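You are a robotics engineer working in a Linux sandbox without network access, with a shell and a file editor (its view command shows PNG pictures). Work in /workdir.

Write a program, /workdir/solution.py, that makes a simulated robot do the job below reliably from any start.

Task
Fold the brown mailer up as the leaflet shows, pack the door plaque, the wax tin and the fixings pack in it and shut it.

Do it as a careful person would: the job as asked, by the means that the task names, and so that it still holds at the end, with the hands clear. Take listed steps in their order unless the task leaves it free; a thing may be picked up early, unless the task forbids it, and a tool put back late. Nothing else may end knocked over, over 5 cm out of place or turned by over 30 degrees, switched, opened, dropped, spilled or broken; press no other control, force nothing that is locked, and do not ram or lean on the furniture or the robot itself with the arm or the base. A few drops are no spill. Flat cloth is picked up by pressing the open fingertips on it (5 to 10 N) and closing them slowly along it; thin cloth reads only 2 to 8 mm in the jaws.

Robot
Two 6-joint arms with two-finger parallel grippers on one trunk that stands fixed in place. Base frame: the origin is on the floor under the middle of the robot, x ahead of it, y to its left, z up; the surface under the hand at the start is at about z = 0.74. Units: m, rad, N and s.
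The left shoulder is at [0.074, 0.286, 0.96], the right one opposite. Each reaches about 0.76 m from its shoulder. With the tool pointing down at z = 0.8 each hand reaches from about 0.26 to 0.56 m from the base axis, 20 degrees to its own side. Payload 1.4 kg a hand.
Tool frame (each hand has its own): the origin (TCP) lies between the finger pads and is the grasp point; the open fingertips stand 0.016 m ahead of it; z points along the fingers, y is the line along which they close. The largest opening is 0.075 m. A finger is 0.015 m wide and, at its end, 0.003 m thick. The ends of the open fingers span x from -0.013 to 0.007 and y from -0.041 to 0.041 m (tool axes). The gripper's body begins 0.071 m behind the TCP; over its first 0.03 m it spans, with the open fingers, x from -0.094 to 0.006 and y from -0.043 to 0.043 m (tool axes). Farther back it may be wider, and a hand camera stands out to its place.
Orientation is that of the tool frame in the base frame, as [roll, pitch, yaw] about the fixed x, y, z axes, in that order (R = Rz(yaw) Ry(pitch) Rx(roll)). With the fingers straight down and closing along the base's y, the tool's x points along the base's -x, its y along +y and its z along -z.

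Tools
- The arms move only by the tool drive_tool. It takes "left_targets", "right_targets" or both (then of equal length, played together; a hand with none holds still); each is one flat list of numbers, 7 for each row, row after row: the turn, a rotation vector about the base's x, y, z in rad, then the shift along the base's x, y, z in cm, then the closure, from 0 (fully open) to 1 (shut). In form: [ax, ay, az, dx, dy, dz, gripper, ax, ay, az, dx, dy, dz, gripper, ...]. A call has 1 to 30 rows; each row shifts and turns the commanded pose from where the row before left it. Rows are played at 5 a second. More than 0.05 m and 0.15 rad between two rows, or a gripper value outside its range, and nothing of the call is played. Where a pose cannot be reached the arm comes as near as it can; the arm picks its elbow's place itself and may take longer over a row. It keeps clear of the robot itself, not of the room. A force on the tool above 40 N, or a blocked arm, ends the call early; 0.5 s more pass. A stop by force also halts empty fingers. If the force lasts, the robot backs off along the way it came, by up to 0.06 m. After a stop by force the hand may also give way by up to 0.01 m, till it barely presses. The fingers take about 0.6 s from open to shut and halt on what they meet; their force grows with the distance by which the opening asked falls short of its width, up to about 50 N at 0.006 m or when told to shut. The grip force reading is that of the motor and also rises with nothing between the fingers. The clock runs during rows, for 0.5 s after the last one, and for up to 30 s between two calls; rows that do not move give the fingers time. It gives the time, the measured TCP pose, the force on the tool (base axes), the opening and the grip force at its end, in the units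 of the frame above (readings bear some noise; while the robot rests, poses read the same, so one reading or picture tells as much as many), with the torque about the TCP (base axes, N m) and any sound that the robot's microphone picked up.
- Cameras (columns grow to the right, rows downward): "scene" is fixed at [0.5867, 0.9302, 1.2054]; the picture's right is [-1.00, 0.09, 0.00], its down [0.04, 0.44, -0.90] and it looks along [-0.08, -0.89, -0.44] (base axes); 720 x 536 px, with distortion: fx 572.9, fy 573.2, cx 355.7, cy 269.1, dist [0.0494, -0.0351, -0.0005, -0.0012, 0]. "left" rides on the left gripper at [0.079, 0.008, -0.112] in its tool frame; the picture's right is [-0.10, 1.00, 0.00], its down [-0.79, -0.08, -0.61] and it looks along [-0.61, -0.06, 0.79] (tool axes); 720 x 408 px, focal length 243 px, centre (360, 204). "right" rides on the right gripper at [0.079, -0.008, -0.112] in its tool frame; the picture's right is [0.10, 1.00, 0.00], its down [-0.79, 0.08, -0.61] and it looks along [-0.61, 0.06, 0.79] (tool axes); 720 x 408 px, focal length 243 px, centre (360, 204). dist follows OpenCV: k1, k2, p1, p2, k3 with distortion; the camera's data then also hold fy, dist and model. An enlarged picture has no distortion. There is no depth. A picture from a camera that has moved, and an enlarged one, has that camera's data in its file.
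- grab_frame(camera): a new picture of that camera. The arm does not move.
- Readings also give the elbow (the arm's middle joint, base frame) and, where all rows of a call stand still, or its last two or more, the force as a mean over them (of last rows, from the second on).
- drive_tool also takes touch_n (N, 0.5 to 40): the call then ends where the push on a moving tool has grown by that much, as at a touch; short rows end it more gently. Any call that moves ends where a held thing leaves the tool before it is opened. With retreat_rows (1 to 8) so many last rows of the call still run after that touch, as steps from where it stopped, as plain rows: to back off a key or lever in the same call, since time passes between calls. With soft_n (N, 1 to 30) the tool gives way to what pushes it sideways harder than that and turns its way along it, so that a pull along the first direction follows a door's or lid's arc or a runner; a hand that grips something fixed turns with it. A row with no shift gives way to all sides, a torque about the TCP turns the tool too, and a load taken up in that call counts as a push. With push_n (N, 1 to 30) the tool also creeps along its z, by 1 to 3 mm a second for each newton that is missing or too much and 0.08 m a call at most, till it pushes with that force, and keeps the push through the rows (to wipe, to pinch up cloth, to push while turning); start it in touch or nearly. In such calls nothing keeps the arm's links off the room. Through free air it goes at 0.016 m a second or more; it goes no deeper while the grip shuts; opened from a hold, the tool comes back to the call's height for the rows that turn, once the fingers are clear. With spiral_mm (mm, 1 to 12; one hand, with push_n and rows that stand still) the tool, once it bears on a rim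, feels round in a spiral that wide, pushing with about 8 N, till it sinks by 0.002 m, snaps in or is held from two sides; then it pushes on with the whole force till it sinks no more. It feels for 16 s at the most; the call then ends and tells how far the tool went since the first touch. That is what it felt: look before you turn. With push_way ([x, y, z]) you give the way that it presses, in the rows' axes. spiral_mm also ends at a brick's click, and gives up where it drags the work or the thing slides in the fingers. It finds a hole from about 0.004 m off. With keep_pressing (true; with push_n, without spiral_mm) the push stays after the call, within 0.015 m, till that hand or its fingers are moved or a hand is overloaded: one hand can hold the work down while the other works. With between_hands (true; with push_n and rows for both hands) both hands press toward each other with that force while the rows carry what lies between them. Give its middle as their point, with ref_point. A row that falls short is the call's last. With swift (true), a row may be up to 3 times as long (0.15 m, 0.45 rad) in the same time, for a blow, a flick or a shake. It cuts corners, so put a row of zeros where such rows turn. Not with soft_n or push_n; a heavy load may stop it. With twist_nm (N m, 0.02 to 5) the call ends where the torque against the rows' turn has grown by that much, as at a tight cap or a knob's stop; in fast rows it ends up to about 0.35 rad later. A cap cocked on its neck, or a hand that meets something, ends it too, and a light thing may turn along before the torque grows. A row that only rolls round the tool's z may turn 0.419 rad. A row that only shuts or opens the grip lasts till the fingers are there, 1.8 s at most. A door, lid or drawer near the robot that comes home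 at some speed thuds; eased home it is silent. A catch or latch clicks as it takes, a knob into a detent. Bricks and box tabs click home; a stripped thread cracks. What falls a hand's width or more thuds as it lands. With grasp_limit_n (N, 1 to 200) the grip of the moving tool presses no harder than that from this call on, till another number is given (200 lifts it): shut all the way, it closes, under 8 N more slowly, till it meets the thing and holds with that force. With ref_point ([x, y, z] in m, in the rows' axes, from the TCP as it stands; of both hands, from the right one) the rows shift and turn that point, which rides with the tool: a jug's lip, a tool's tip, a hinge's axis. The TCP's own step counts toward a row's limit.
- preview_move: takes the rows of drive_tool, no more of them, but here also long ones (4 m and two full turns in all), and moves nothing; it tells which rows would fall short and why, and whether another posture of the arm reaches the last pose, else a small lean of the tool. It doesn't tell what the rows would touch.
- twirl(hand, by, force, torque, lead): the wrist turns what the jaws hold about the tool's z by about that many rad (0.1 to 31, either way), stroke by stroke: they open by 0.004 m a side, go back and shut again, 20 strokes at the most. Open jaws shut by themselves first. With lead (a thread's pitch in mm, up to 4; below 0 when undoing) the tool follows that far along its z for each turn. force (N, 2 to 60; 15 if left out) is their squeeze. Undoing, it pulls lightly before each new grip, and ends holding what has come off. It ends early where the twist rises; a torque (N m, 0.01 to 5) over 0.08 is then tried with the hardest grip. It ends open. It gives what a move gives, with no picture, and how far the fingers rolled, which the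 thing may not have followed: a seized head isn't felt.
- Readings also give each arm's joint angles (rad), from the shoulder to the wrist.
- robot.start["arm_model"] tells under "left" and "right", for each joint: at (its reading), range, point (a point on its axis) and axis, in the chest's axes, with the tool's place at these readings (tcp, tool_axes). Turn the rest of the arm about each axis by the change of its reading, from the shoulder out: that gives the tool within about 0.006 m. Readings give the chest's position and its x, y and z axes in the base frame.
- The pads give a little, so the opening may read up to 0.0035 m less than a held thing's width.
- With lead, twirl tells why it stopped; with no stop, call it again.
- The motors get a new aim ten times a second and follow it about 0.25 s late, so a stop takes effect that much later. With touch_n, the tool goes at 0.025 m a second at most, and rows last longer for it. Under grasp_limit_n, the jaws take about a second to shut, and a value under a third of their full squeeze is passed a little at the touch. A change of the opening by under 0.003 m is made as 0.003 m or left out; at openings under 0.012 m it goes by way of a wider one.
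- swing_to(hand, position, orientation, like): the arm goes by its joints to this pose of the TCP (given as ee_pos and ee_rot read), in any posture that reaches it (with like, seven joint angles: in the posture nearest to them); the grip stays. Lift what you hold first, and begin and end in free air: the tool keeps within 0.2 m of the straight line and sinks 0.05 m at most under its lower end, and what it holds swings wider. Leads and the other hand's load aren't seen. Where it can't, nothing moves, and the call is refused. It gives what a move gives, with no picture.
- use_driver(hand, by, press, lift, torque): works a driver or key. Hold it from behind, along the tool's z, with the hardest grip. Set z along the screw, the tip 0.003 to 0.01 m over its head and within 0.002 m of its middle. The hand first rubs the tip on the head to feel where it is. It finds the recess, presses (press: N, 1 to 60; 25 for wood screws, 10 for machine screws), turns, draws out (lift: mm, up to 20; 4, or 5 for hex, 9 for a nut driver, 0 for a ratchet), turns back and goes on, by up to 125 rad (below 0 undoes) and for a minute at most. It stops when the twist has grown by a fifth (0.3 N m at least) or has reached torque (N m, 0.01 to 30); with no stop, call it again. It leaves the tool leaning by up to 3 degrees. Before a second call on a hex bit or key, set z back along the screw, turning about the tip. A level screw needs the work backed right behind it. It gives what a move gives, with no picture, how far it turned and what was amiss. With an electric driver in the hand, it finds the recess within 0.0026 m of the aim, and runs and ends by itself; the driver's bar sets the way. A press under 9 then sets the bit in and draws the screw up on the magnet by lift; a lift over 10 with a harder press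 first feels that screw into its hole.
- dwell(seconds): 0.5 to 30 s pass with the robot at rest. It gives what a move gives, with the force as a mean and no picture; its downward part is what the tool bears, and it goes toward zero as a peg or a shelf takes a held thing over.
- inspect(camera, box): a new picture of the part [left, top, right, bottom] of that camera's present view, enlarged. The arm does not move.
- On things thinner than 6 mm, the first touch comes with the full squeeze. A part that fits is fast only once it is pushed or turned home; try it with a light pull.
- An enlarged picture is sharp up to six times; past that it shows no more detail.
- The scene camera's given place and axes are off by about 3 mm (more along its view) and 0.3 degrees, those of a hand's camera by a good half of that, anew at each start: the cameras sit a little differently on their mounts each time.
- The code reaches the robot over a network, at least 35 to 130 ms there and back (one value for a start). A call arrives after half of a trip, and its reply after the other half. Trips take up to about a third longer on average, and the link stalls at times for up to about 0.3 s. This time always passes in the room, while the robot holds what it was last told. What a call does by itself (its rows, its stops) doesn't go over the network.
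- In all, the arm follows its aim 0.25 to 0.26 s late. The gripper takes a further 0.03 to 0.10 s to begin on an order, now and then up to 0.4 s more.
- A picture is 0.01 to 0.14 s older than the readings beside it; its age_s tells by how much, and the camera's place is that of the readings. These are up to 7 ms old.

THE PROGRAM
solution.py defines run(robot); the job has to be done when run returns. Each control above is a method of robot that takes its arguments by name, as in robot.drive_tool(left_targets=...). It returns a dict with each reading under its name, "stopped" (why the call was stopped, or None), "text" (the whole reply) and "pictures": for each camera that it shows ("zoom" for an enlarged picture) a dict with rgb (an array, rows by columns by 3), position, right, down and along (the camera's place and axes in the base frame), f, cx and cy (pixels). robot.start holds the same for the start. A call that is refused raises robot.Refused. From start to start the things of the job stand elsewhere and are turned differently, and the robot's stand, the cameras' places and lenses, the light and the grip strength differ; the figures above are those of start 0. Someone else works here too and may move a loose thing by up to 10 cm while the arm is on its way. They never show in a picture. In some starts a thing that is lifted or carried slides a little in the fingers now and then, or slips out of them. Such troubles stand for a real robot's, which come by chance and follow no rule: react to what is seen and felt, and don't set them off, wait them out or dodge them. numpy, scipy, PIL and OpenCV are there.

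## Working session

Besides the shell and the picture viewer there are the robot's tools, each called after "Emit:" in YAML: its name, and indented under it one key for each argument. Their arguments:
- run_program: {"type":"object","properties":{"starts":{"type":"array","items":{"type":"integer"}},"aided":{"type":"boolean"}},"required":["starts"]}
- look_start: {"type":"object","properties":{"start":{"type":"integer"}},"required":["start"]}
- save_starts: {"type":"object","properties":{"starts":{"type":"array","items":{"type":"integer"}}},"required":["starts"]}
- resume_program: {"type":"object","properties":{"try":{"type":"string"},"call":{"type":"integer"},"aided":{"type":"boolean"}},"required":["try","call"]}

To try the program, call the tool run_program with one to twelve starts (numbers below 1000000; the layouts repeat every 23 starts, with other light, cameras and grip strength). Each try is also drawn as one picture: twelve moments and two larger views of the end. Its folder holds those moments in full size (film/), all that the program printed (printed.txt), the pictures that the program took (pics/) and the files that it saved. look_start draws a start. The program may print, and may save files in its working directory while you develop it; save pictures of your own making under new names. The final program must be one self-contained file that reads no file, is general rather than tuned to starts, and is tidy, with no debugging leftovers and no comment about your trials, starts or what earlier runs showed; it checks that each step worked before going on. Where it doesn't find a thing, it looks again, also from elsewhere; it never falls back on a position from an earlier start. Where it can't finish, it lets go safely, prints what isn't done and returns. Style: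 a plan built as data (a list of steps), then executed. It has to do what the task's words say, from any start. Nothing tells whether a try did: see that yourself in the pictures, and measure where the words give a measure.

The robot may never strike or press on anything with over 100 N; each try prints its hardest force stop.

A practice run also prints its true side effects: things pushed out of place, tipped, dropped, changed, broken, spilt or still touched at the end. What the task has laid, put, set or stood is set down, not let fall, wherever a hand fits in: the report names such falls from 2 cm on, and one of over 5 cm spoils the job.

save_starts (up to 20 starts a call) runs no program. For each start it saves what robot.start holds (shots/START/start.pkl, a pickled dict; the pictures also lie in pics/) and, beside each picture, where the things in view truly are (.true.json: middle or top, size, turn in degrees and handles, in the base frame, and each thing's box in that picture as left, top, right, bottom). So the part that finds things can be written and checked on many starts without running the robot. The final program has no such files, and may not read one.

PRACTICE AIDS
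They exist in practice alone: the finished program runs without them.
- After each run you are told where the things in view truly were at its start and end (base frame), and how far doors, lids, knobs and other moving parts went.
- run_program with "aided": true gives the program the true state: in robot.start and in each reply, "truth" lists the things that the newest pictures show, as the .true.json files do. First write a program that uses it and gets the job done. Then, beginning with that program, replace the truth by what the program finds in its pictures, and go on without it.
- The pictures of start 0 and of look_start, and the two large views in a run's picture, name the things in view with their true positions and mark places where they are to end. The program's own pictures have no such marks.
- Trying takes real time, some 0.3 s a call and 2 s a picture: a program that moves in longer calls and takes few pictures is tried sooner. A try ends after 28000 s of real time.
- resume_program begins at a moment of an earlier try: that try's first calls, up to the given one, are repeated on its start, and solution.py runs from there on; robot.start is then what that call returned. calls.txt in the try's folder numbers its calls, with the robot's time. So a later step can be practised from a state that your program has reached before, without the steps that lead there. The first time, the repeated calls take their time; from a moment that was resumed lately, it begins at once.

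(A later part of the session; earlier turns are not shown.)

Emit:
run_program:
  starts: [312,313,314,315,316,317,318,319,320,321,322,329]

```text
start 312: the program ran to its end; ended at 1100 s after 601 calls; force stops 0; side effects: none; picture: runs/106_start312/film.png
truly, at the start (base frame, m): brown mailer middle [0.406, 0.168, 0.741], turned -61.0 degrees; door plaque middle [0.515, -0.184, 0.765], turned 91.0 degrees; brown mailer inside top [0.409, 0.17, 0.743], turned -61.0 degrees; wax tin middle [0.435, -0.181, 0.765], turned 88.0 degrees; fixings pack middle [0.355, -0.178, 0.765], turned 83.0 degrees; brown mailer front wall middle [0.316, 0.119, 0.741], turned to 0.0 degrees (shut 90.0, open 0.0); brown mailer left front ear middle [0.252, 0.238, 0.741], turned to -0.0 degrees (shut 90.0, open 0.0); brown mailer left outer wall middle [0.336, 0.295, 0.741], turned to 0.0 degrees (shut 90.0, open 0.0); brown mailer right front ear middle [0.382, 0.001, 0.741], turned to -0.0 degrees (shut 90.0, open 0.0); brown mailer left wall top middle [0.317, 0.33, 0.741], turned to 0.0 degrees (shut 90.0, open 0.0); brown mailer right outer wall middle [0.476, 0.041, 0.741], turned to 0.0 degrees (shut 90.0, open 0.0); brown mailer back wall middle [0.496, 0.218, 0.741], turned to -0.0 degrees (shut 90.0, open 0.0); brown mailer left inner wall middle [0.298, 0.365, 0.741], turned to 0.0 degrees (shut 90.0, open 0.0); brown mailer left back ear middle [0.43, 0.336, 0.741], turned to 0.0 degrees (shut 90.0, open 0.0); brown mailer right wall top middle [0.495, 0.006, 0.741], turned to 0.0 degrees (shut 90.0, open 0.0); brown mailer right back ear middle [0.56, 0.099, 0.741], turned to 0.0 degrees (shut 90.0, open 0.0)
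truly, at the end (base frame, m): brown mailer middle [0.37, 0.141, 0.741], turned -96.0 degrees; order board middle [0.435, -0.181, 0.748], turned 88.0 degrees; brown mailer left wall top middle [0.382, 0.246, 0.815], turned to 82.1 degrees (shut 90.0, open 0.0); brown mailer left front ear middle [0.345, 0.25, 0.777], turned to 89.6 degrees (shut 90.0, open 0.0); brown mailer right wall top middle [0.358, 0.037, 0.815], turned to 81.6 degrees (shut 90.0, open 0.0); brown mailer left outer wall middle [0.382, 0.249, 0.778], turned to 89.7 degrees (shut 90.0, open 0.0); brown mailer left inner wall middle [0.381, 0.242, 0.779], turned to 97.3 degrees (shut 90.0, open 0.0); brown mailer left lid wing middle [0.381, 0.237, 0.785], turned to 91.6 degrees (shut 90.0, open 0.0); brown mailer right outer wall middle [0.357, 0.034, 0.778], turned to 89.7 degrees (shut 90.0, open 0.0); brown mailer right inner wall middle [0.358, 0.041, 0.779], turned to 97.8 degrees (shut 90.0, open 0.0); brown mailer lid middle [0.37, 0.141, 0.812], turned to 91.0 degrees (shut 90.0, open 0.0); brown mailer front wall middle [0.303, 0.149, 0.778], turned to 89.3 degrees (shut 90.0, open 0.0); brown mailer tuck flap middle [0.306, 0.149, 0.777], turned to 88.7 degrees (shut 90.0, open 0.0); brown mailer back wall middle [0.435, 0.134, 0.778], turned to 91.0 degrees (shut 90.0, open 0.0)
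truly, parts that move: brown mailer front wall turns from 90 (shut) to 0 (open) degrees: 0 at the start, 0 to 125.7 on the way, 89.3 at the end; brown mailer left front ear turns from 90 (shut) to 0 (open) degrees: -0 at the start, -0 to 137.9 on the way, 89.6 at the end; brown mailer left outer wall turns from 90 (shut) to 0 (open) degrees: 0 at the start, 0 to 90.3 on the way, 89.7 at the end; brown mailer right front ear turns from 90 (shut) to 0 (open) degrees: -0 at the start, -0 to 142.7 on the way, 89.6 at the end; brown mailer left wall top turns from 90 (shut) to 0 (open) degrees: 0 at the start, -0.1 to 97.1 on the way, 82.1 at the end; brown mailer right outer wall turns from 90 (shut) to 0 (open) degrees: 0 at the start, 0 to 90 on the way, 89.7 at the end; brown mailer back wall turns from 90 (shut) to 0 (open) degrees: -0 at the start, -0 to 148.2 on the way, 91 at the end; brown mailer left inner wall turns from 90 (shut) to 0 (open) degrees: 0 at the start, 0 to 111.7 on the way, 97.3 at the end
The mailer is folded, packed and shut.

start 313: the program ran to its end; ended at 1047 s after 588 calls; force stops 0; side effects: none; picture: runs/106_start313/film.png
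truly, at the start (base frame, m): brown mailer middle [0.413, 0.117, 0.741], turned -55.0 degrees; door plaque middle [0.333, -0.21, 0.765], turned -92.0 degrees; brown mailer inside top [0.416, 0.119, 0.743], turned -55.0 degrees; wax tin middle [0.413, -0.216, 0.765], turned -95.0 degrees; fixings pack middle [0.492, -0.223, 0.765], turned -100.0 degrees; order board middle [0.413, -0.216, 0.748], turned -95.0 degrees; brown mailer right front ear middle [0.407, -0.052, 0.741], turned to -0.0 degrees (shut 90.0, open 0.0); brown mailer front wall middle [0.329, 0.058, 0.741], turned to 0.0 degrees (shut 90.0, open 0.0); brown mailer left front ear middle [0.252, 0.169, 0.741], turned to -0.0 degrees (shut 90.0, open 0.0); brown mailer right wall top middle [0.519, -0.035, 0.741], turned to 0.0 degrees (shut 90.0, open 0.0); brown mailer right inner wall middle [0.541, -0.067, 0.741], turned to 0.0 degrees (shut 90.0, open 0.0); brown mailer right outer wall middle [0.496, -0.002, 0.741], turned to 0.0 degrees (shut 90.0, open 0.0); brown mailer left outer wall middle [0.33, 0.236, 0.741], turned to 0.0 degrees (shut 90.0, open 0.0); brown mailer left wall top middle [0.307, 0.268, 0.741], turned to 0.0 degrees (shut 90.0, open 0.0); brown mailer left inner wall middle [0.284, 0.3, 0.741], turned to 0.0 degrees (shut 90.0, open 0.0); brown mailer back wall middle [0.497, 0.176, 0.741], turned to -0.0 degrees (shut 90.0, open 0.0)
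truly, at the end (base frame, m): brown mailer middle [0.374, 0.143, 0.741], turned -97.0 degrees; order board middle [0.413, -0.216, 0.748], turned -95.0 degrees; brown mailer left wall top middle [0.386, 0.247, 0.815], turned to 82.0 degrees (shut 90.0, open 0.0); brown mailer left front ear middle [0.35, 0.252, 0.777], turned to 89.6 degrees (shut 90.0, open 0.0); brown mailer right wall top middle [0.362, 0.039, 0.815], turned to 82.3 degrees (shut 90.0, open 0.0); brown mailer left outer wall middle [0.387, 0.251, 0.778], turned to 89.7 degrees (shut 90.0, open 0.0); brown mailer left inner wall middle [0.386, 0.244, 0.779], turned to 97.4 degrees (shut 90.0, open 0.0); brown mailer left lid wing middle [0.386, 0.238, 0.785], turned to 92.4 degrees (shut 90.0, open 0.0); brown mailer right outer wall middle [0.361, 0.035, 0.778], turned to 89.7 degrees (shut 90.0, open 0.0); brown mailer right inner wall middle [0.362, 0.042, 0.779], turned to 97.1 degrees (shut 90.0, open 0.0); brown mailer lid middle [0.374, 0.143, 0.812], turned to 91.0 degrees (shut 90.0, open 0.0); brown mailer front wall middle [0.307, 0.151, 0.778], turned to 89.3 degrees (shut 90.0, open 0.0); brown mailer tuck flap middle [0.31, 0.15, 0.777], turned to 88.7 degrees (shut 90.0, open 0.0); brown mailer back wall middle [0.439, 0.135, 0.778], turned to 91.0 degrees (shut 90.0, open 0.0)
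truly, parts that move: brown mailer right front ear turns from 90 (shut) to 0 (open) degrees: -0 at the start, -0 to 145.2 on the way, 89.6 at the end; brown mailer front wall turns from 90 (shut) to 0 (open) degrees: 0 at the start, 0 to 130.7 on the way, 89.3 at the end; brown mailer left front ear turns from 90 (shut) to 0 (open) degrees: -0 at the start, -0 to 141.5 on the way, 89.6 at the end; brown mailer right wall top turns from 90 (shut) to 0 (open) degrees: 0 at the start, 0 to 98.2 on the way, 82.3 at the end; brown mailer right inner wall turns from 90 (shut) to 0 (open) degrees: 0 at the start, 0 to 109.2 on the way, 97.1 at the end; brown mailer right outer wall turns from 90 (shut) to 0 (open) degrees: 0 at the start, 0 to 90 on the way, 89.7 at the end; brown mailer left outer wall turns from 90 (shut) to 0 (open) degrees: 0 at the start, 0 to 90.3 on the way, 89.7 at the end; brown mailer left wall top turns from 90 (shut) to 0 (open) degrees: 0 at the start, -0.1 to 99 on the way, 82 at the end
The mailer is folded, packed and shut.

start 314: the program ran to its end; ended at 1124 s after 616 calls; force stops 0; side effects: none; picture: runs/106_start314/film.png
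truly, at the start (base frame, m): brown mailer middle [0.325, 0.13, 0.741], turned -78.0 degrees; door plaque middle [0.308, -0.344, 0.765], turned 18.0 degrees; brown mailer inside top [0.329, 0.131, 0.743], turned -78.0 degrees; wax tin middle [0.287, -0.267, 0.765], turned 15.0 degrees; fixings pack middle [0.266, -0.19, 0.765], turned 10.0 degrees; order board middle [0.287, -0.267, 0.748], turned 15.0 degrees; brown mailer front wall middle [0.224, 0.108, 0.741], turned to 0.0 degrees (shut 90.0, open 0.0); brown mailer right front ear middle [0.254, -0.024, 0.741], turned to -0.0 degrees (shut 90.0, open 0.0); brown mailer right outer wall middle [0.355, -0.012, 0.741], turned to 0.0 degrees (shut 90.0, open 0.0); brown mailer right wall top middle [0.363, -0.051, 0.741], turned to 0.0 degrees (shut 90.0, open 0.0); brown mailer back wall middle [0.426, 0.151, 0.741], turned to -0.0 degrees (shut 90.0, open 0.0); brown mailer left front ear middle [0.197, 0.241, 0.741], turned to -0.0 degrees (shut 90.0, open 0.0); brown mailer right inner wall middle [0.372, -0.089, 0.741], turned to 0.0 degrees (shut 90.0, open 0.0); brown mailer right back ear middle [0.453, 0.019, 0.741], turned to 0.0 degrees (shut 90.0, open 0.0); brown mailer left outer wall middle [0.295, 0.272, 0.741], turned to 0.0 degrees (shut 90.0, open 0.0); brown mailer left wall top middle [0.286, 0.311, 0.741], turned to 0.0 degrees (shut 90.0, open 0.0)
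truly, at the end (base frame, m): brown mailer middle [0.366, 0.142, 0.741], turned -95.0 degrees; order board middle [0.287, -0.267, 0.748], turned 15.0 degrees; brown mailer left wall top middle [0.376, 0.247, 0.815], turned to 80.1 degrees (shut 90.0, open 0.0); brown mailer left front ear middle [0.339, 0.25, 0.777], turned to 89.6 degrees (shut 90.0, open 0.0); brown mailer right wall top middle [0.357, 0.038, 0.815], turned to 83.4 degrees (shut 90.0, open 0.0); brown mailer left outer wall middle [0.376, 0.251, 0.778], turned to 89.7 degrees (shut 90.0, open 0.0); brown mailer left inner wall middle [0.375, 0.243, 0.78], turned to 99.2 degrees (shut 90.0, open 0.0); brown mailer left lid wing middle [0.376, 0.239, 0.785], turned to 91.0 degrees (shut 90.0, open 0.0); brown mailer right outer wall middle [0.357, 0.034, 0.778], turned to 89.7 degrees (shut 90.0, open 0.0); brown mailer right inner wall middle [0.357, 0.041, 0.779], turned to 96.0 degrees (shut 90.0, open 0.0); brown mailer right lid wing middle [0.358, 0.046, 0.785], turned to 89.9 degrees (shut 90.0, open 0.0); brown mailer lid middle [0.367, 0.142, 0.812], turned to 91.0 degrees (shut 90.0, open 0.0); brown mailer front wall middle [0.3, 0.148, 0.778], turned to 89.3 degrees (shut 90.0, open 0.0); brown mailer tuck flap middle [0.303, 0.148, 0.777], turned to 88.7 degrees (shut 90.0, open 0.0); brown mailer back wall middle [0.432, 0.137, 0.778], turned to 91.0 degrees (shut 90.0, open 0.0)
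truly, parts that move: brown mailer front wall turns from 90 (shut) to 0 (open) degrees: 0 at the start, 0 to 128.4 on the way, 89.3 at the end; brown mailer right front ear turns from 90 (shut) to 0 (open) degrees: -0 at the start, -0 to 145.7 on the way, 89.6 at the end; brown mailer right outer wall turns from 90 (shut) to 0 (open) degrees: 0 at the start, 0 to 89.9 on the way, 89.7 at the end; brown mailer right wall top turns from 90 (shut) to 0 (open) degrees: 0 at the start, 0 to 98.2 on the way, 83.4 at the end; brown mailer back wall turns from 90 (shut) to 0 (open) degrees: -0 at the start, -0 to 146.6 on the way, 91 at the end; brown mailer left front ear turns from 90 (shut) to 0 (open) degrees: -0 at the start, -0 to 139.5 on the way, 89.6 at the end; brown mailer right inner wall turns from 90 (shut) to 0 (open) degrees: 0 at the start, 0 to 109.1 on the way, 96 at the end; brown mailer right back ear turns from 90 (shut) to 0 (open) degrees: 0 at the start, -27.9 to 145 on the way, 89.6 at the end
The mailer is folded, packed and shut.

start 315: the program ran to its end; ended at 1081 s after 578 calls; force stops 0; side effects: none; picture: runs/106_start315/film.png
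truly, at the start (base frame, m): brown mailer middle [0.436, 0.195, 0.741], turned -57.0 degrees; door plaque middle [0.299, -0.197, 0.765], turned -20.0 degrees; brown mailer inside top [0.44, 0.197, 0.743], turned -57.0 degrees; wax tin middle [0.33, -0.123, 0.765], turned -23.0 degrees; fixings pack middle [0.361, -0.049, 0.765], turned -28.0 degrees; order board middle [0.33, -0.123, 0.748], turned -23.0 degrees; brown mailer right front ear middle [0.425, 0.026, 0.741], turned to -0.0 degrees (shut 90.0, open 0.0); brown mailer front wall middle [0.35, 0.139, 0.741], turned to 0.0 degrees (shut 90.0, open 0.0); brown mailer left front ear middle [0.277, 0.252, 0.741], turned to -0.0 degrees (shut 90.0, open 0.0); brown mailer left outer wall middle [0.357, 0.316, 0.741], turned to 0.0 degrees (shut 90.0, open 0.0); brown mailer right wall top middle [0.538, 0.04, 0.741], turned to 0.0 degrees (shut 90.0, open 0.0); brown mailer right outer wall middle [0.516, 0.074, 0.741], turned to 0.0 degrees (shut 90.0, open 0.0); brown mailer right inner wall middle [0.559, 0.008, 0.741], turned to 0.0 degrees (shut 90.0, open 0.0); brown mailer left wall top middle [0.335, 0.35, 0.741], turned to 0.0 degrees (shut 90.0, open 0.0); brown mailer left inner wall middle [0.313, 0.382, 0.741], turned to 0.0 degrees (shut 90.0, open 0.0); brown mailer back wall middle [0.523, 0.252, 0.741], turned to -0.0 degrees (shut 90.0, open 0.0)
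truly, at the end (base frame, m): brown mailer middle [0.373, 0.145, 0.741], turned -95.0 degrees; order board middle [0.33, -0.123, 0.748], turned -23.0 degrees; brown mailer left wall top middle [0.383, 0.249, 0.815], turned to 81.8 degrees (shut 90.0, open 0.0); brown mailer left front ear middle [0.346, 0.253, 0.777], turned to 89.6 degrees (shut 90.0, open 0.0); brown mailer right wall top middle [0.363, 0.04, 0.815], turned to 82.7 degrees (shut 90.0, open 0.0); brown mailer left outer wall middle [0.383, 0.253, 0.778], turned to 89.7 degrees (shut 90.0, open 0.0); brown mailer left inner wall middle [0.383, 0.246, 0.779], turned to 97.6 degrees (shut 90.0, open 0.0); brown mailer left lid wing middle [0.383, 0.241, 0.785], turned to 91.2 degrees (shut 90.0, open 0.0); brown mailer right outer wall middle [0.363, 0.037, 0.778], turned to 89.7 degrees (shut 90.0, open 0.0); brown mailer right inner wall middle [0.363, 0.044, 0.779], turned to 96.7 degrees (shut 90.0, open 0.0); brown mailer lid middle [0.373, 0.145, 0.812], turned to 91.0 degrees (shut 90.0, open 0.0); brown mailer front wall middle [0.306, 0.151, 0.778], turned to 89.3 degrees (shut 90.0, open 0.0); brown mailer tuck flap middle [0.309, 0.151, 0.777], turned to 88.7 degrees (shut 90.0, open 0.0); blue t-shirt middle [0.61, -0.407, 0.751], its own corners (two of the hem, then the upper outer ends) [[0.564, -0.25, 0.749], [0.656, -0.25, 0.75], [0.71, -0.352, 0.75], [0.509, -0.352, 0.75]], the middle of its top edge [0.61, -0.224, 0.742], 29% lying open; brown mailer back wall middle [0.439, 0.138, 0.778], turned to 91.0 degrees (shut 90.0, open 0.0)
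truly, parts that move: brown mailer right front ear turns from 90 (shut) to 0 (open) degrees: -0 at the start, -0 to 145.8 on the way, 89.6 at the end; brown mailer front wall turns from 90 (shut) to 0 (open) degrees: 0 at the start, 0 to 132.7 on the way, 89.3 at the end; brown mailer left front ear turns from 90 (shut) to 0 (open) degrees: -0 at the start, -0 to 138.1 on the way, 89.6 at the end; brown mailer left outer wall turns from 90 (shut) to 0 (open) degrees: 0 at the start, 0 to 90.3 on the way, 89.7 at the end; brown mailer right wall top turns from 90 (shut) to 0 (open) degrees: 0 at the start, 0 to 98.2 on the way, 82.7 at the end; brown mailer right outer wall turns from 90 (shut) to 0 (open) degrees: 0 at the start, 0 to 90 on the way, 89.7 at the end; brown mailer right inner wall turns from 90 (shut) to 0 (open) degrees: 0 at the start, 0 to 107.3 on the way, 96.7 at the end; brown mailer left wall top turns from 90 (shut) to 0 (open) degrees: 0 at the start, 0 to 99.2 on the way, 81.8 at the end
The mailer is folded, packed and shut.

start 316: the program ran to its end; ended at 1194 s after 619 calls; force stops 0; side effects: none; picture: runs/106_start316/film.png
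truly, at the start (base frame, m): brown mailer middle [0.462, 0.28, 0.741], turned -83.0 degrees; door plaque middle [0.399, -0.049, 0.765], turned -101.0 degrees; brown mailer inside top [0.466, 0.28, 0.743], turned -83.0 degrees; wax tin middle [0.476, -0.069, 0.765], turned -104.0 degrees; fixings pack middle [0.554, -0.089, 0.765], turned -109.0 degrees; brown mailer front wall middle [0.36, 0.267, 0.741], turned to 0.0 degrees (shut 90.0, open 0.0); brown mailer right front ear middle [0.378, 0.133, 0.741], turned to -0.0 degrees (shut 90.0, open 0.0); brown mailer right outer wall middle [0.48, 0.136, 0.741], turned to 0.0 degrees (shut 90.0, open 0.0); brown mailer left front ear middle [0.344, 0.401, 0.741], turned to -0.0 degrees (shut 90.0, open 0.0); brown mailer right wall top middle [0.485, 0.096, 0.741], turned to 0.0 degrees (shut 90.0, open 0.0); brown mailer right inner wall middle [0.49, 0.057, 0.741], turned to 0.0 degrees (shut 90.0, open 0.0); brown mailer left outer wall middle [0.443, 0.423, 0.741], turned to 0.0 degrees (shut 90.0, open 0.0); brown mailer back wall middle [0.564, 0.293, 0.741], turned to -0.0 degrees (shut 90.0, open 0.0); brown mailer right back ear middle [0.58, 0.159, 0.741], turned to 0.0 degrees (shut 90.0, open 0.0); brown mailer left wall top middle [0.438, 0.463, 0.741], turned to 0.0 degrees (shut 90.0, open 0.0); brown mailer left back ear middle [0.546, 0.426, 0.741], turned to 0.0 degrees (shut 90.0, open 0.0)
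truly, at the end (base frame, m): brown mailer left wall top middle [0.391, 0.241, 0.815], turned to 80.7 degrees (shut 90.0, open 0.0); brown mailer left front ear middle [0.354, 0.245, 0.777], turned to 89.6 degrees (shut 90.0, open 0.0); brown mailer right wall top middle [0.368, 0.032, 0.815], turned to 81.5 degrees (shut 90.0, open 0.0); order board middle [0.476, -0.069, 0.748], turned -104.0 degrees; brown mailer left outer wall middle [0.391, 0.245, 0.778], turned to 89.7 degrees (shut 90.0, open 0.0); brown mailer left inner wall middle [0.39, 0.238, 0.78], turned to 98.7 degrees (shut 90.0, open 0.0); brown mailer left lid wing middle [0.39, 0.233, 0.785], turned to 91.3 degrees (shut 90.0, open 0.0); brown mailer right outer wall middle [0.367, 0.029, 0.778], turned to 89.7 degrees (shut 90.0, open 0.0); brown mailer right front ear middle [0.331, 0.036, 0.777], turned to 89.6 degrees (shut 90.0, open 0.0); brown mailer right inner wall middle [0.368, 0.036, 0.78], turned to 97.9 degrees (shut 90.0, open 0.0); brown mailer lid middle [0.379, 0.137, 0.812], turned to 91.0 degrees (shut 90.0, open 0.0); brown mailer front wall middle [0.313, 0.144, 0.778], turned to 89.3 degrees (shut 90.0, open 0.0); brown mailer tuck flap middle [0.316, 0.144, 0.777], turned to 88.7 degrees (shut 90.0, open 0.0); brown mailer back wall middle [0.445, 0.13, 0.778], turned to 91.0 degrees (shut 90.0, open 0.0)
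truly, parts that move: brown mailer front wall turns from 90 (shut) to 0 (open) degrees: 0 at the start, 0 to 131.1 on the way, 89.3 at the end; brown mailer right front ear turns from 90 (shut) to 0 (open) degrees: -0 at the start, -0 to 145.6 on the way, 89.6 at the end; brown mailer right outer wall turns from 90 (shut) to 0 (open) degrees: 0 at the start, 0 to 89.9 on the way, 89.7 at the end; brown mailer left front ear turns from 90 (shut) to 0 (open) degrees: -0 at the start, -0 to 141.3 on the way, 89.6 at the end; brown mailer right wall top turns from 90 (shut) to 0 (open) degrees: 0 at the start, 0 to 98.1 on the way, 81.5 at the end; brown mailer right inner wall turns from 90 (shut) to 0 (open) degrees: 0 at the start, -0.1 to 107.5 on the way, 97.9 at the end; brown mailer left outer wall turns from 90 (shut) to 0 (open) degrees: 0 at the start, -0.5 to 90.3 on the way, 89.7 at the end; brown mailer back wall turns from 90 (shut) to 0 (open) degrees: -0 at the start, -0 to 147.3 on the way, 91 at the end
The mailer is folded, packed and shut.

start 317: the program ran to its end; ended at 1115 s after 619 calls; force stops 0; side effects: none; picture: runs/106_start317/film.png
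truly, at the start (base frame, m): brown mailer middle [0.294, 0.231, 0.741], turned -95.0 degrees; door plaque middle [0.271, -0.123, 0.765], turned -98.0 degrees; brown mailer inside top [0.298, 0.231, 0.743], turned -95.0 degrees; wax tin middle [0.349, -0.138, 0.765], turned -101.0 degrees; fixings pack middle [0.428, -0.154, 0.765], turned -106.0 degrees; brown mailer right outer wall middle [0.281, 0.087, 0.741], turned to 0.0 degrees (shut 90.0, open 0.0); brown mailer right back ear middle [0.383, 0.087, 0.741], turned to 0.0 degrees (shut 90.0, open 0.0); brown mailer right wall top middle [0.277, 0.047, 0.741], turned to 0.0 degrees (shut 90.0, open 0.0); brown mailer back wall middle [0.397, 0.222, 0.741], turned to -0.0 degrees (shut 90.0, open 0.0); brown mailer right front ear middle [0.181, 0.106, 0.741], turned to -0.0 degrees (shut 90.0, open 0.0); brown mailer front wall middle [0.192, 0.241, 0.741], turned to 0.0 degrees (shut 90.0, open 0.0); brown mailer right inner wall middle [0.274, 0.008, 0.741], turned to 0.0 degrees (shut 90.0, open 0.0); blue t-shirt middle [0.56, -0.457, 0.751], its own corners (two of the hem, then the upper outer ends) [[0.514, -0.3, 0.749], [0.606, -0.3, 0.75], [0.66, -0.402, 0.75], [0.459, -0.402, 0.75]], the middle of its top edge [0.56, -0.274, 0.742], 29% lying open; brown mailer right lid wing middle [0.487, 0.088, 0.741], turned to 0.0 degrees (shut 90.0, open 0.0); brown mailer lid middle [0.498, 0.212, 0.741], turned to 0.0 degrees (shut 90.0, open 0.0); brown mailer left outer wall middle [0.308, 0.375, 0.741], turned to 0.0 degrees (shut 90.0, open 0.0)
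truly, at the end (base frame, m): brown mailer middle [0.376, 0.141, 0.741], turned -96.0 degrees; order board middle [0.349, -0.138, 0.748], turned -101.0 degrees; brown mailer left wall top middle [0.387, 0.246, 0.815], turned to 84.3 degrees (shut 90.0, open 0.0); brown mailer left front ear middle [0.35, 0.25, 0.777], turned to 89.6 degrees (shut 90.0, open 0.0); brown mailer right wall top middle [0.365, 0.037, 0.815], turned to 82.4 degrees (shut 90.0, open 0.0); brown mailer left outer wall middle [0.387, 0.249, 0.778], turned to 89.7 degrees (shut 90.0, open 0.0); brown mailer left inner wall middle [0.386, 0.242, 0.779], turned to 95.1 degrees (shut 90.0, open 0.0); brown mailer left lid wing middle [0.386, 0.237, 0.785], turned to 91.3 degrees (shut 90.0, open 0.0); brown mailer right outer wall middle [0.365, 0.033, 0.778], turned to 89.7 degrees (shut 90.0, open 0.0); brown mailer right inner wall middle [0.366, 0.04, 0.779], turned to 97.0 degrees (shut 90.0, open 0.0); blue t-shirt middle [0.56, -0.457, 0.751], its own corners (two of the hem, then the upper outer ends) [[0.514, -0.3, 0.749], [0.606, -0.3, 0.75], [0.66, -0.402, 0.75], [0.459, -0.402, 0.75]], the middle of its top edge [0.56, -0.274, 0.742], 29% lying open; brown mailer lid middle [0.376, 0.141, 0.812], turned to 91.0 degrees (shut 90.0, open 0.0); brown mailer front wall middle [0.309, 0.148, 0.778], turned to 89.3 degrees (shut 90.0, open 0.0); brown mailer tuck flap middle [0.312, 0.148, 0.777], turned to 88.7 degrees (shut 90.0, open 0.0); brown mailer back wall middle [0.441, 0.135, 0.778], turned to 91.0 degrees (shut 90.0, open 0.0)
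truly, parts that move: brown mailer right outer wall turns from 90 (shut) to 0 (open) degrees: 0 at the start, 0 to 90 on the way, 89.7 at the end; brown mailer right back ear turns from 90 (shut) to 0 (open) degrees: 0 at the start, -29.7 to 146.2 on the way, 89.6 at the end; brown mailer right wall top turns from 90 (shut) to 0 (open) degrees: 0 at the start, 0 to 98.1 on the way, 82.4 at the end; brown mailer back wall turns from 90 (shut) to 0 (open) degrees: -0 at the start, -0 to 147.6 on the way, 91 at the end; brown mailer right front ear turns from 90 (shut) to 0 (open) degrees: -0 at the start, -0 to 146.3 on the way, 89.6 at the end; brown mailer front wall turns from 90 (shut) to 0 (open) degrees: 0 at the start, 0 to 129.7 on the way, 89.3 at the end; brown mailer right inner wall turns from 90 (shut) to 0 (open) degrees: 0 at the start, 0 to 110.6 on the way, 97 at the end; brown mailer right lid wing turns from 90 (shut) to 0 (open) degrees: 0 at the start, 0 to 152.2 on the way, 89.2 at the end
The mailer is folded, packed and shut.

start 318: the program ran to its end; ended at 1223 s after 658 calls; force stops 0; side effects: none; picture: runs/106_start318/film.png
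truly, at the start (base frame, m): brown mailer middle [0.319, 0.259, 0.741], turned -91.0 degrees; door plaque middle [0.225, -0.096, 0.765], turned -77.0 degrees; brown mailer inside top [0.323, 0.259, 0.743], turned -91.0 degrees; wax tin middle [0.304, -0.082, 0.765], turned -80.0 degrees; fixings pack middle [0.382, -0.067, 0.765], turned -85.0 degrees; order board middle [0.304, -0.082, 0.748], turned -80.0 degrees; brown mailer right inner wall middle [0.314, 0.035, 0.741], turned to 0.0 degrees (shut 90.0, open 0.0); brown mailer left outer wall middle [0.322, 0.404, 0.741], turned to 0.0 degrees (shut 90.0, open 0.0); brown mailer left back ear middle [0.423, 0.392, 0.741], turned to 0.0 degrees (shut 90.0, open 0.0); brown mailer back wall middle [0.422, 0.257, 0.741], turned to -0.0 degrees (shut 90.0, open 0.0); brown mailer right wall top middle [0.315, 0.074, 0.741], turned to 0.0 degrees (shut 90.0, open 0.0); brown mailer left wall top middle [0.323, 0.444, 0.741], turned to 0.0 degrees (shut 90.0, open 0.0); brown mailer right outer wall middle [0.316, 0.114, 0.741], turned to 0.0 degrees (shut 90.0, open 0.0); brown mailer left front ear middle [0.22, 0.396, 0.741], turned to -0.0 degrees (shut 90.0, open 0.0); brown mailer front wall middle [0.216, 0.261, 0.741], turned to 0.0 degrees (shut 90.0, open 0.0); brown mailer left inner wall middle [0.323, 0.483, 0.741], turned to 0.0 degrees (shut 90.0, open 0.0)
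truly, at the end (base frame, m): brown mailer middle [0.385, 0.149, 0.741], turned -95.0 degrees; order board middle [0.304, -0.082, 0.748], turned -80.0 degrees; brown mailer left wall top middle [0.394, 0.253, 0.815], turned to 79.7 degrees (shut 90.0, open 0.0); brown mailer left front ear middle [0.358, 0.257, 0.777], turned to 89.6 degrees (shut 90.0, open 0.0); brown mailer right wall top middle [0.376, 0.044, 0.815], turned to 83.1 degrees (shut 90.0, open 0.0); brown mailer left outer wall middle [0.395, 0.257, 0.778], turned to 89.7 degrees (shut 90.0, open 0.0); brown mailer left inner wall middle [0.394, 0.25, 0.78], turned to 99.7 degrees (shut 90.0, open 0.0); brown mailer right outer wall middle [0.375, 0.041, 0.778], turned to 89.7 degrees (shut 90.0, open 0.0); brown mailer right inner wall middle [0.376, 0.048, 0.779], turned to 96.3 degrees (shut 90.0, open 0.0); brown mailer right lid wing middle [0.377, 0.052, 0.785], turned to 89.2 degrees (shut 90.0, open 0.0); blue t-shirt middle [0.56, -0.407, 0.751], its own corners (two of the hem, then the upper outer ends) [[0.515, -0.25, 0.749], [0.607, -0.249, 0.75], [0.66, -0.352, 0.75], [0.459, -0.352, 0.75]], the middle of its top edge [0.56, -0.224, 0.742], 29% lying open; brown mailer lid middle [0.385, 0.149, 0.812], turned to 91.0 degrees (shut 90.0, open 0.0); brown mailer front wall middle [0.318, 0.155, 0.778], turned to 89.3 degrees (shut 90.0, open 0.0); brown mailer tuck flap middle [0.321, 0.154, 0.777], turned to 88.7 degrees (shut 90.0, open 0.0); brown mailer back wall middle [0.451, 0.143, 0.778], turned to 91.0 degrees (shut 90.0, open 0.0)
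truly, parts that move: brown mailer right inner wall turns from 90 (shut) to 0 (open) degrees: 0 at the start, 0 to 111.1 on the way, 96.3 at the end; brown mailer left outer wall turns from 90 (shut) to 0 (open) degrees: 0 at the start, 0 to 90.3 on the way, 89.7 at the end; brown mailer left back ear turns from 90 (shut) to 0 (open) degrees: 0 at the start, -27.9 to 141.1 on the way, 89.6 at the end; brown mailer back wall turns from 90 (shut) to 0 (open) degrees: -0 at the start, -0 to 147 on the way, 91 at the end; brown mailer right wall top turns from 90 (shut) to 0 (open) degrees: 0 at the start, 0 to 98.1 on the way, 83.1 at the end; brown mailer left wall top turns from 90 (shut) to 0 (open) degrees: 0 at the start, 0 to 97.1 on the way, 79.7 at the end; brown mailer right outer wall turns from 90 (shut) to 0 (open) degrees: 0 at the start, 0 to 90 on the way, 89.7 at the end; brown mailer left front ear turns from 90 (shut) to 0 (open) degrees: -0 at the start, -0 to 142.9 on the way, 89.6 at the end
The mailer is folded, packed and shut.

start 319: the program ran to its end; ended at 1135 s after 623 calls; force stops 0; side effects: none; picture: runs/106_start319/film.png
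truly, at the start (base frame, m): brown mailer middle [0.36, 0.133, 0.741], turned -57.0 degrees; door plaque middle [0.31, -0.181, 0.765], turned -156.0 degrees; brown mailer inside top [0.363, 0.135, 0.743], turned -57.0 degrees; wax tin middle [0.338, -0.256, 0.765], turned -159.0 degrees; fixings pack middle [0.367, -0.33, 0.765], turned -164.0 degrees; order board middle [0.338, -0.256, 0.748], turned -159.0 degrees; brown mailer front wall middle [0.273, 0.077, 0.741], turned to 0.0 degrees (shut 90.0, open 0.0); brown mailer right front ear middle [0.348, -0.036, 0.741], turned to -0.0 degrees (shut 90.0, open 0.0); brown mailer right outer wall middle [0.439, 0.011, 0.741], turned to 0.0 degrees (shut 90.0, open 0.0); brown mailer back wall middle [0.446, 0.189, 0.741], turned to -0.0 degrees (shut 90.0, open 0.0); brown mailer right wall top middle [0.461, -0.022, 0.741], turned to 0.0 degrees (shut 90.0, open 0.0); brown mailer left front ear middle [0.201, 0.19, 0.741], turned to -0.0 degrees (shut 90.0, open 0.0); brown mailer left outer wall middle [0.28, 0.254, 0.741], turned to 0.0 degrees (shut 90.0, open 0.0); brown mailer right back ear middle [0.519, 0.075, 0.741], turned to 0.0 degrees (shut 90.0, open 0.0); brown mailer right inner wall middle [0.482, -0.055, 0.741], turned to 0.0 degrees (shut 90.0, open 0.0); brown mailer left wall top middle [0.258, 0.288, 0.741], turned to 0.0 degrees (shut 90.0, open 0.0)
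truly, at the end (base frame, m): brown mailer middle [0.369, 0.138, 0.741], turned -97.0 degrees; order board middle [0.338, -0.256, 0.748], turned -159.0 degrees; brown mailer left wall top middle [0.382, 0.242, 0.815], turned to 80.4 degrees (shut 90.0, open 0.0); brown mailer left front ear middle [0.345, 0.246, 0.777], turned to 89.6 degrees (shut 90.0, open 0.0); brown mailer right wall top middle [0.357, 0.033, 0.815], turned to 83.3 degrees (shut 90.0, open 0.0); brown mailer left outer wall middle [0.382, 0.245, 0.778], turned to 89.7 degrees (shut 90.0, open 0.0); brown mailer left inner wall middle [0.381, 0.238, 0.78], turned to 99.0 degrees (shut 90.0, open 0.0); brown mailer left lid wing middle [0.381, 0.233, 0.785], turned to 91.6 degrees (shut 90.0, open 0.0); brown mailer right outer wall middle [0.356, 0.03, 0.778], turned to 89.7 degrees (shut 90.0, open 0.0); brown mailer right inner wall middle [0.357, 0.037, 0.779], turned to 96.1 degrees (shut 90.0, open 0.0); brown mailer right lid wing middle [0.358, 0.041, 0.785], turned to 89.2 degrees (shut 90.0, open 0.0); brown mailer lid middle [0.369, 0.138, 0.812], turned to 91.0 degrees (shut 90.0, open 0.0); brown mailer front wall middle [0.303, 0.146, 0.778], turned to 89.3 degrees (shut 90.0, open 0.0); brown mailer tuck flap middle [0.306, 0.145, 0.777], turned to 88.7 degrees (shut 90.0, open 0.0); brown mailer back wall middle [0.435, 0.13, 0.778], turned to 91.0 degrees (shut 90.0, open 0.0)
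truly, parts that move: brown mailer front wall turns from 90 (shut) to 0 (open) degrees: 0 at the start, 0 to 121 on the way, 89.3 at the end; brown mailer right front ear turns from 90 (shut) to 0 (open) degrees: -0 at the start, -0 to 145.2 on the way, 89.6 at the end; brown mailer right outer wall turns from 90 (shut) to 0 (open) degrees: 0 at the start, 0 to 90.1 on the way, 89.7 at the end; brown mailer back wall turns from 90 (shut) to 0 (open) degrees: -0 at the start, -0 to 147.2 on the way, 91 at the end; brown mailer right wall top turns from 90 (shut) to 0 (open) degrees: 0 at the start, 0 to 99.1 on the way, 83.3 at the end; brown mailer left front ear turns from 90 (shut) to 0 (open) degrees: -0 at the start, -0 to 138.4 on the way, 89.6 at the end; brown mailer left outer wall turns from 90 (shut) to 0 (open) degrees: 0 at the start, 0 to 90.3 on the way, 89.7 at the end; brown mailer right back ear turns from 90 (shut) to 0 (open) degrees: 0 at the start, -27.9 to 146.5 on the way, 89.6 at the end
Trouble while trying to fold the back wall up: the left hand finds no free way
The mailer is folded, packed and shut.

start 320: the program ran to its end; ended at 1127 s after 589 calls; force stops 0; side effects: none; picture: runs/106_start320/film.png
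truly, at the start (base frame, m): brown mailer middle [0.457, 0.159, 0.742], turned -57.0 degrees; door plaque middle [0.418, -0.179, 0.765], turned -77.0 degrees; brown mailer inside top [0.461, 0.161, 0.743], turned -57.0 degrees; wax tin middle [0.497, -0.165, 0.765], turned -80.0 degrees; fixings pack middle [0.575, -0.151, 0.765], turned -85.0 degrees; brown mailer front wall middle [0.371, 0.103, 0.741], turned to 0.0 degrees (shut 90.0, open 0.0); brown mailer left front ear middle [0.298, 0.216, 0.741], turned to 0.0 degrees (shut 90.0, open 0.0); order board middle [0.497, -0.165, 0.749], turned -80.0 degrees; brown mailer right front ear middle [0.446, -0.01, 0.741], turned to -0.0 degrees (shut 90.0, open 0.0); brown mailer left outer wall middle [0.378, 0.28, 0.742], turned to -0.0 degrees (shut 90.0, open 0.0); brown mailer left wall top middle [0.356, 0.314, 0.742], turned to -0.0 degrees (shut 90.0, open 0.0); brown mailer left inner wall middle [0.335, 0.347, 0.742], turned to -0.0 degrees (shut 90.0, open 0.0); brown mailer right outer wall middle [0.537, 0.037, 0.742], turned to 0.0 degrees (shut 90.0, open 0.0); brown mailer back wall middle [0.544, 0.215, 0.742], turned to -0.0 degrees (shut 90.0, open 0.0); brown mailer right inner wall middle [0.58, -0.029, 0.742], turned to -0.0 degrees (shut 90.0, open 0.0); brown mailer right wall top middle [0.558, 0.004, 0.742], turned to -0.0 degrees (shut 90.0, open 0.0)
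truly, at the end (base frame, m): brown mailer middle [0.378, 0.145, 0.741], turned -98.0 degrees; order board middle [0.496, -0.164, 0.748], turned -79.0 degrees; brown mailer left wall top middle [0.393, 0.249, 0.815], turned to 81.3 degrees (shut 90.0, open 0.0); brown mailer right wall top middle [0.363, 0.041, 0.815], turned to 82.2 degrees (shut 90.0, open 0.0); brown mailer left outer wall middle [0.394, 0.252, 0.778], turned to 89.7 degrees (shut 90.0, open 0.0); brown mailer left inner wall middle [0.393, 0.245, 0.78], turned to 98.0 degrees (shut 90.0, open 0.0); brown mailer left lid wing middle [0.393, 0.24, 0.785], turned to 91.3 degrees (shut 90.0, open 0.0); brown mailer right outer wall middle [0.362, 0.038, 0.778], turned to 89.7 degrees (shut 90.0, open 0.0); brown mailer right front ear middle [0.326, 0.046, 0.777], turned to 89.6 degrees (shut 90.0, open 0.0); brown mailer right inner wall middle [0.363, 0.045, 0.779], turned to 97.2 degrees (shut 90.0, open 0.0); brown mailer front wall middle [0.312, 0.155, 0.778], turned to 89.3 degrees (shut 90.0, open 0.0); brown mailer lid middle [0.378, 0.145, 0.812], turned to 91.0 degrees (shut 90.0, open 0.0); brown mailer tuck flap middle [0.315, 0.154, 0.777], turned to 88.7 degrees (shut 90.0, open 0.0); brown mailer back wall middle [0.443, 0.135, 0.778], turned to 91.0 degrees (shut 90.0, open 0.0)
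truly, parts that move: brown mailer front wall turns from 90 (shut) to 0 (open) degrees: 0 at the start, 0 to 132.9 on the way, 89.3 at the end; brown mailer left front ear turns from 90 (shut) to 0 (open) degrees: 0 at the start, 0 to 138 on the way, 89.6 at the end; brown mailer right front ear turns from 90 (shut) to 0 (open) degrees: -0 at the start, -0 to 146 on the way, 89.6 at the end; brown mailer left outer wall turns from 90 (shut) to 0 (open) degrees: -0 at the start, -0.2 to 90.3 on the way, 89.7 at the end; brown mailer left wall top turns from 90 (shut) to 0 (open) degrees: -0 at the start, -0.1 to 97 on the way, 81.3 at the end; brown mailer left inner wall turns from 90 (shut) to 0 (open) degrees: -0 at the start, -0 to 110.2 on the way, 98 at the end; brown mailer right outer wall turns from 90 (shut) to 0 (open) degrees: 0 at the start, 0 to 90 on the way, 89.7 at the end; brown mailer back wall turns from 90 (shut) to 0 (open) degrees: -0 at the start, -0 to 147.3 on the way, 91 at the end
The mailer is folded, packed and shut.

start 321: the program ran to its end; ended at 1082 s after 599 calls; force stops 0; side effects: none; picture: runs/106_start321/film.png
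truly, at the start (base frame, m): brown mailer middle [0.361, 0.311, 0.741], turned -63.0 degrees; door plaque middle [0.384, -0.22, 0.765], turned 19.0 degrees; brown mailer inside top [0.365, 0.313, 0.743], turned -63.0 degrees; wax tin middle [0.362, -0.144, 0.765], turned 16.0 degrees; fixings pack middle [0.339, -0.067, 0.765], turned 11.0 degrees; brown mailer front wall middle [0.269, 0.265, 0.741], turned to 0.0 degrees (shut 90.0, open 0.0); order board middle [0.362, -0.144, 0.748], turned 16.0 degrees; brown mailer right front ear middle [0.331, 0.145, 0.741], turned to -0.0 degrees (shut 90.0, open 0.0); brown mailer left front ear middle [0.21, 0.386, 0.741], turned to -0.0 degrees (shut 90.0, open 0.0); brown mailer right outer wall middle [0.426, 0.181, 0.741], turned to 0.0 degrees (shut 90.0, open 0.0); brown mailer left outer wall middle [0.296, 0.441, 0.741], turned to 0.0 degrees (shut 90.0, open 0.0); brown mailer back wall middle [0.454, 0.357, 0.741], turned to -0.0 degrees (shut 90.0, open 0.0); brown mailer right wall top middle [0.444, 0.146, 0.741], turned to 0.0 degrees (shut 90.0, open 0.0); brown mailer left wall top middle [0.278, 0.476, 0.741], turned to 0.0 degrees (shut 90.0, open 0.0); brown mailer right back ear middle [0.513, 0.236, 0.741], turned to 0.0 degrees (shut 90.0, open 0.0); brown mailer right inner wall middle [0.462, 0.111, 0.741], turned to 0.0 degrees (shut 90.0, open 0.0)
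truly, at the end (base frame, m): brown mailer middle [0.373, 0.143, 0.741], turned -96.0 degrees; order board middle [0.362, -0.144, 0.748], turned 16.0 degrees; brown mailer left wall top middle [0.384, 0.248, 0.815], turned to 82.0 degrees (shut 90.0, open 0.0); brown mailer left front ear middle [0.347, 0.251, 0.777], turned to 89.6 degrees (shut 90.0, open 0.0); brown mailer right wall top middle [0.362, 0.038, 0.815], turned to 83.2 degrees (shut 90.0, open 0.0); brown mailer left outer wall middle [0.384, 0.251, 0.778], turned to 89.7 degrees (shut 90.0, open 0.0); brown mailer left inner wall middle [0.383, 0.244, 0.779], turned to 97.4 degrees (shut 90.0, open 0.0); brown mailer left lid wing middle [0.383, 0.239, 0.785], turned to 91.2 degrees (shut 90.0, open 0.0); brown mailer right outer wall middle [0.361, 0.035, 0.778], turned to 89.7 degrees (shut 90.0, open 0.0); brown mailer right inner wall middle [0.362, 0.042, 0.779], turned to 96.2 degrees (shut 90.0, open 0.0); brown mailer right lid wing middle [0.363, 0.046, 0.785], turned to 89.8 degrees (shut 90.0, open 0.0); brown mailer lid middle [0.373, 0.143, 0.812], turned to 91.0 degrees (shut 90.0, open 0.0); brown mailer front wall middle [0.306, 0.15, 0.778], turned to 89.3 degrees (shut 90.0, open 0.0); brown mailer tuck flap middle [0.309, 0.15, 0.777], turned to 88.7 degrees (shut 90.0, open 0.0); blue t-shirt middle [0.61, -0.407, 0.751], its own corners (two of the hem, then the upper outer ends) [[0.565, -0.249, 0.749], [0.657, -0.249, 0.75], [0.71, -0.352, 0.75], [0.509, -0.352, 0.75]], the middle of its top edge [0.61, -0.224, 0.742], 29% lying open; brown mailer back wall middle [0.438, 0.136, 0.778], turned to 91.0 degrees (shut 90.0, open 0.0)
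truly, parts that move: brown mailer front wall turns from 90 (shut) to 0 (open) degrees: 0 at the start, 0 to 134.5 on the way, 89.3 at the end; brown mailer right front ear turns from 90 (shut) to 0 (open) degrees: -0 at the start, -0.7 to 147.5 on the way, 89.6 at the end; brown mailer left front ear turns from 90 (shut) to 0 (open) degrees: -0 at the start, -0.7 to 139.4 on the way, 89.6 at the end; brown mailer right outer wall turns from 90 (shut) to 0 (open) degrees: 0 at the start, 0 to 90.1 on the way, 89.7 at the end; brown mailer left outer wall turns from 90 (shut) to 0 (open) degrees: 0 at the start, 0 to 90.3 on the way, 89.7 at the end; brown mailer back wall turns from 90 (shut) to 0 (open) degrees: -0 at the start, -0 to 150.3 on the way, 91 at the end; brown mailer right wall top turns from 90 (shut) to 0 (open) degrees: 0 at the start, 0 to 98.2 on the way, 83.2 at the end; brown mailer left wall top turns from 90 (shut) to 0 (open) degrees: 0 at the start, 0 to 99 on the way, 82 at the end
Trouble while trying to pack the wax tin: stopped in row 5 (right hand): the held thing left the tool; the commanded pose is now the measured one
The mailer is folded, packed and shut.

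start 322: the program ran to its end; ended at 1007 s after 573 calls; force stops 0; side effects: none; picture: runs/106_start322/film.png
truly, at the start (base frame, m): brown mailer middle [0.434, 0.152, 0.741], turned -29.0 degrees; door plaque middle [0.393, -0.33, 0.765], turned 16.0 degrees; brown mailer inside top [0.435, 0.155, 0.743], turned -29.0 degrees; wax tin middle [0.374, -0.252, 0.765], turned 13.0 degrees; fixings pack middle [0.356, -0.174, 0.765], turned 8.0 degrees; order board middle [0.374, -0.252, 0.748], turned 13.0 degrees; brown mailer left front ear middle [0.266, 0.128, 0.741], turned to -0.0 degrees (shut 90.0, open 0.0); brown mailer front wall middle [0.384, 0.062, 0.741], turned to 0.0 degrees (shut 90.0, open 0.0); brown mailer left outer wall middle [0.307, 0.222, 0.741], turned to -0.0 degrees (shut 90.0, open 0.0); brown mailer left wall top middle [0.272, 0.241, 0.741], turned to 0.0 degrees (shut 90.0, open 0.0); brown mailer left inner wall middle [0.237, 0.26, 0.741], turned to -0.0 degrees (shut 90.0, open 0.0); brown mailer right front ear middle [0.502, -0.003, 0.741], turned to -0.0 degrees (shut 90.0, open 0.0); brown mailer left back ear middle [0.365, 0.306, 0.741], turned to 0.0 degrees (shut 90.0, open 0.0); brown mailer back wall middle [0.484, 0.242, 0.741], turned to -0.0 degrees (shut 90.0, open 0.0); brown mailer right outer wall middle [0.56, 0.082, 0.741], turned to 0.0 degrees (shut 90.0, open 0.0); brown mailer right wall top middle [0.595, 0.062, 0.741], turned to 0.0 degrees (shut 90.0, open 0.0)
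truly, at the end (base frame, m): brown mailer middle [0.381, 0.137, 0.741], turned -96.0 degrees; order board middle [0.374, -0.252, 0.748], turned 13.0 degrees; brown mailer left wall top middle [0.391, 0.241, 0.815], turned to 79.9 degrees (shut 90.0, open 0.0); brown mailer right wall top middle [0.37, 0.032, 0.815], turned to 81.9 degrees (shut 90.0, open 0.0); brown mailer left front ear middle [0.354, 0.245, 0.777], turned to 89.6 degrees (shut 90.0, open 0.0); brown mailer left outer wall middle [0.391, 0.245, 0.778], turned to 89.7 degrees (shut 90.0, open 0.0); brown mailer left inner wall middle [0.391, 0.238, 0.78], turned to 99.5 degrees (shut 90.0, open 0.0); brown mailer left lid wing middle [0.391, 0.232, 0.785], turned to 91.6 degrees (shut 90.0, open 0.0); brown mailer right outer wall middle [0.37, 0.029, 0.778], turned to 89.7 degrees (shut 90.0, open 0.0); brown mailer right front ear middle [0.334, 0.036, 0.777], turned to 89.6 degrees (shut 90.0, open 0.0); brown mailer right inner wall middle [0.371, 0.036, 0.779], turned to 97.5 degrees (shut 90.0, open 0.0); brown mailer lid middle [0.381, 0.137, 0.812], turned to 91.0 degrees (shut 90.0, open 0.0); brown mailer front wall middle [0.314, 0.143, 0.778], turned to 89.3 degrees (shut 90.0, open 0.0); brown mailer tuck flap middle [0.317, 0.143, 0.777], turned to 88.7 degrees (shut 90.0, open 0.0); brown mailer back wall middle [0.446, 0.13, 0.778], turned to 91.0 degrees (shut 90.0, open 0.0)
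truly, parts that move: brown mailer left front ear turns from 90 (shut) to 0 (open) degrees: -0 at the start, -0.1 to 139.9 on the way, 89.6 at the end; brown mailer front wall turns from 90 (shut) to 0 (open) degrees: 0 at the start, 0 to 134.1 on the way, 89.3 at the end; brown mailer left outer wall turns from 90 (shut) to 0 (open) degrees: -0 at the start, -0 to 90.3 on the way, 89.7 at the end; brown mailer left wall top turns from 90 (shut) to 0 (open) degrees: 0 at the start, 0 to 99.1 on the way, 79.9 at the end; brown mailer left inner wall turns from 90 (shut) to 0 (open) degrees: -0 at the start, -0 to 112 on the way, 99.5 at the end; brown mailer right front ear turns from 90 (shut) to 0 (open) degrees: -0 at the start, -0.1 to 146.4 on the way, 89.6 at the end; brown mailer left back ear turns from 90 (shut) to 0 (open) degrees: 0 at the start, -35.9 to 140.1 on the way, 89.6 at the end; brown mailer back wall turns from 90 (shut) to 0 (open) degrees: -0 at the start, -0 to 149.1 on the way, 91 at the end
The mailer is folded, packed and shut.

start 329: the program ran to its end; ended at 1106 s after 623 calls; force stops 0; side effects: none; picture: runs/106_start329/film.png
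truly, at the start (base frame, m): brown mailer middle [0.293, 0.131, 0.741], turned -103.0 degrees; door plaque middle [0.227, -0.204, 0.765], turned -93.0 degrees; brown mailer inside top [0.297, 0.131, 0.743], turned -103.0 degrees; wax tin middle [0.306, -0.212, 0.765], turned -96.0 degrees; fixings pack middle [0.386, -0.22, 0.765], turned -101.0 degrees; order board middle [0.306, -0.212, 0.748], turned -96.0 degrees; brown mailer right inner wall middle [0.242, -0.087, 0.741], turned to 0.0 degrees (shut 90.0, open 0.0); brown mailer right wall top middle [0.251, -0.049, 0.741], turned to 0.0 degrees (shut 90.0, open 0.0); brown mailer right back ear middle [0.362, -0.023, 0.741], turned to 0.0 degrees (shut 90.0, open 0.0); brown mailer right outer wall middle [0.26, -0.01, 0.741], turned to 0.0 degrees (shut 90.0, open 0.0); brown mailer front wall middle [0.193, 0.155, 0.741], turned to 0.0 degrees (shut 90.0, open 0.0); brown mailer right front ear middle [0.163, 0.023, 0.741], turned to -0.0 degrees (shut 90.0, open 0.0); brown mailer right lid wing middle [0.465, -0.037, 0.741], turned to 0.0 degrees (shut 90.0, open 0.0); brown mailer back wall middle [0.394, 0.108, 0.741], turned to -0.0 degrees (shut 90.0, open 0.0); brown mailer left outer wall middle [0.326, 0.273, 0.741], turned to 0.0 degrees (shut 90.0, open 0.0); brown mailer left front ear middle [0.225, 0.286, 0.741], turned to -0.0 degrees (shut 90.0, open 0.0)
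truly, at the end (base frame, m): brown mailer middle [0.379, 0.148, 0.741], turned -95.0 degrees; order board middle [0.306, -0.212, 0.748], turned -96.0 degrees; brown mailer left wall top middle [0.388, 0.253, 0.815], turned to 81.5 degrees (shut 90.0, open 0.0); brown mailer left front ear middle [0.352, 0.256, 0.777], turned to 89.6 degrees (shut 90.0, open 0.0); brown mailer right wall top middle [0.369, 0.044, 0.815], turned to 84.0 degrees (shut 90.0, open 0.0); brown mailer left outer wall middle [0.389, 0.256, 0.778], turned to 89.7 degrees (shut 90.0, open 0.0); brown mailer left inner wall middle [0.388, 0.249, 0.78], turned to 97.8 degrees (shut 90.0, open 0.0); brown mailer left lid wing middle [0.388, 0.244, 0.785], turned to 91.1 degrees (shut 90.0, open 0.0); brown mailer right outer wall middle [0.368, 0.04, 0.778], turned to 89.7 degrees (shut 90.0, open 0.0); brown mailer right inner wall middle [0.369, 0.047, 0.779], turned to 95.4 degrees (shut 90.0, open 0.0); brown mailer right lid wing middle [0.37, 0.051, 0.785], turned to 89.2 degrees (shut 90.0, open 0.0); brown mailer lid middle [0.379, 0.148, 0.812], turned to 91.0 degrees (shut 90.0, open 0.0); brown mailer front wall middle [0.312, 0.155, 0.778], turned to 89.3 degrees (shut 90.0, open 0.0); brown mailer tuck flap middle [0.315, 0.154, 0.777], turned to 88.7 degrees (shut 90.0, open 0.0); brown mailer back wall middle [0.444, 0.142, 0.778], turned to 91.0 degrees (shut 90.0, open 0.0)
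truly, parts that move: brown mailer right inner wall turns from 90 (shut) to 0 (open) degrees: 0 at the start, 0 to 106.4 on the way, 95.4 at the end; brown mailer right wall top turns from 90 (shut) to 0 (open) degrees: 0 at the start, 0 to 98.2 on the way, 84 at the end; brown mailer right back ear turns from 90 (shut) to 0 (open) degrees: 0 at the start, -27.9 to 144.5 on the way, 89.6 at the end; brown mailer right outer wall turns from 90 (shut) to 0 (open) degrees: 0 at the start, 0 to 90.2 on the way, 89.7 at the end; brown mailer front wall turns from 90 (shut) to 0 (open) degrees: 0 at the start, 0 to 127.9 on the way, 89.3 at the end; brown mailer right front ear turns from 90 (shut) to 0 (open) degrees: -0 at the start, -0 to 146.9 on the way, 89.6 at the end; brown mailer right lid wing turns from 90 (shut) to 0 (open) degrees: 0 at the start, 0 to 151.4 on the way, 89.2 at the end; brown mailer back wall turns from 90 (shut) to 0 (open) degrees: -0 at the start, -0 to 147.2 on the way, 91 at the end
The mailer is folded, packed and shut.
```

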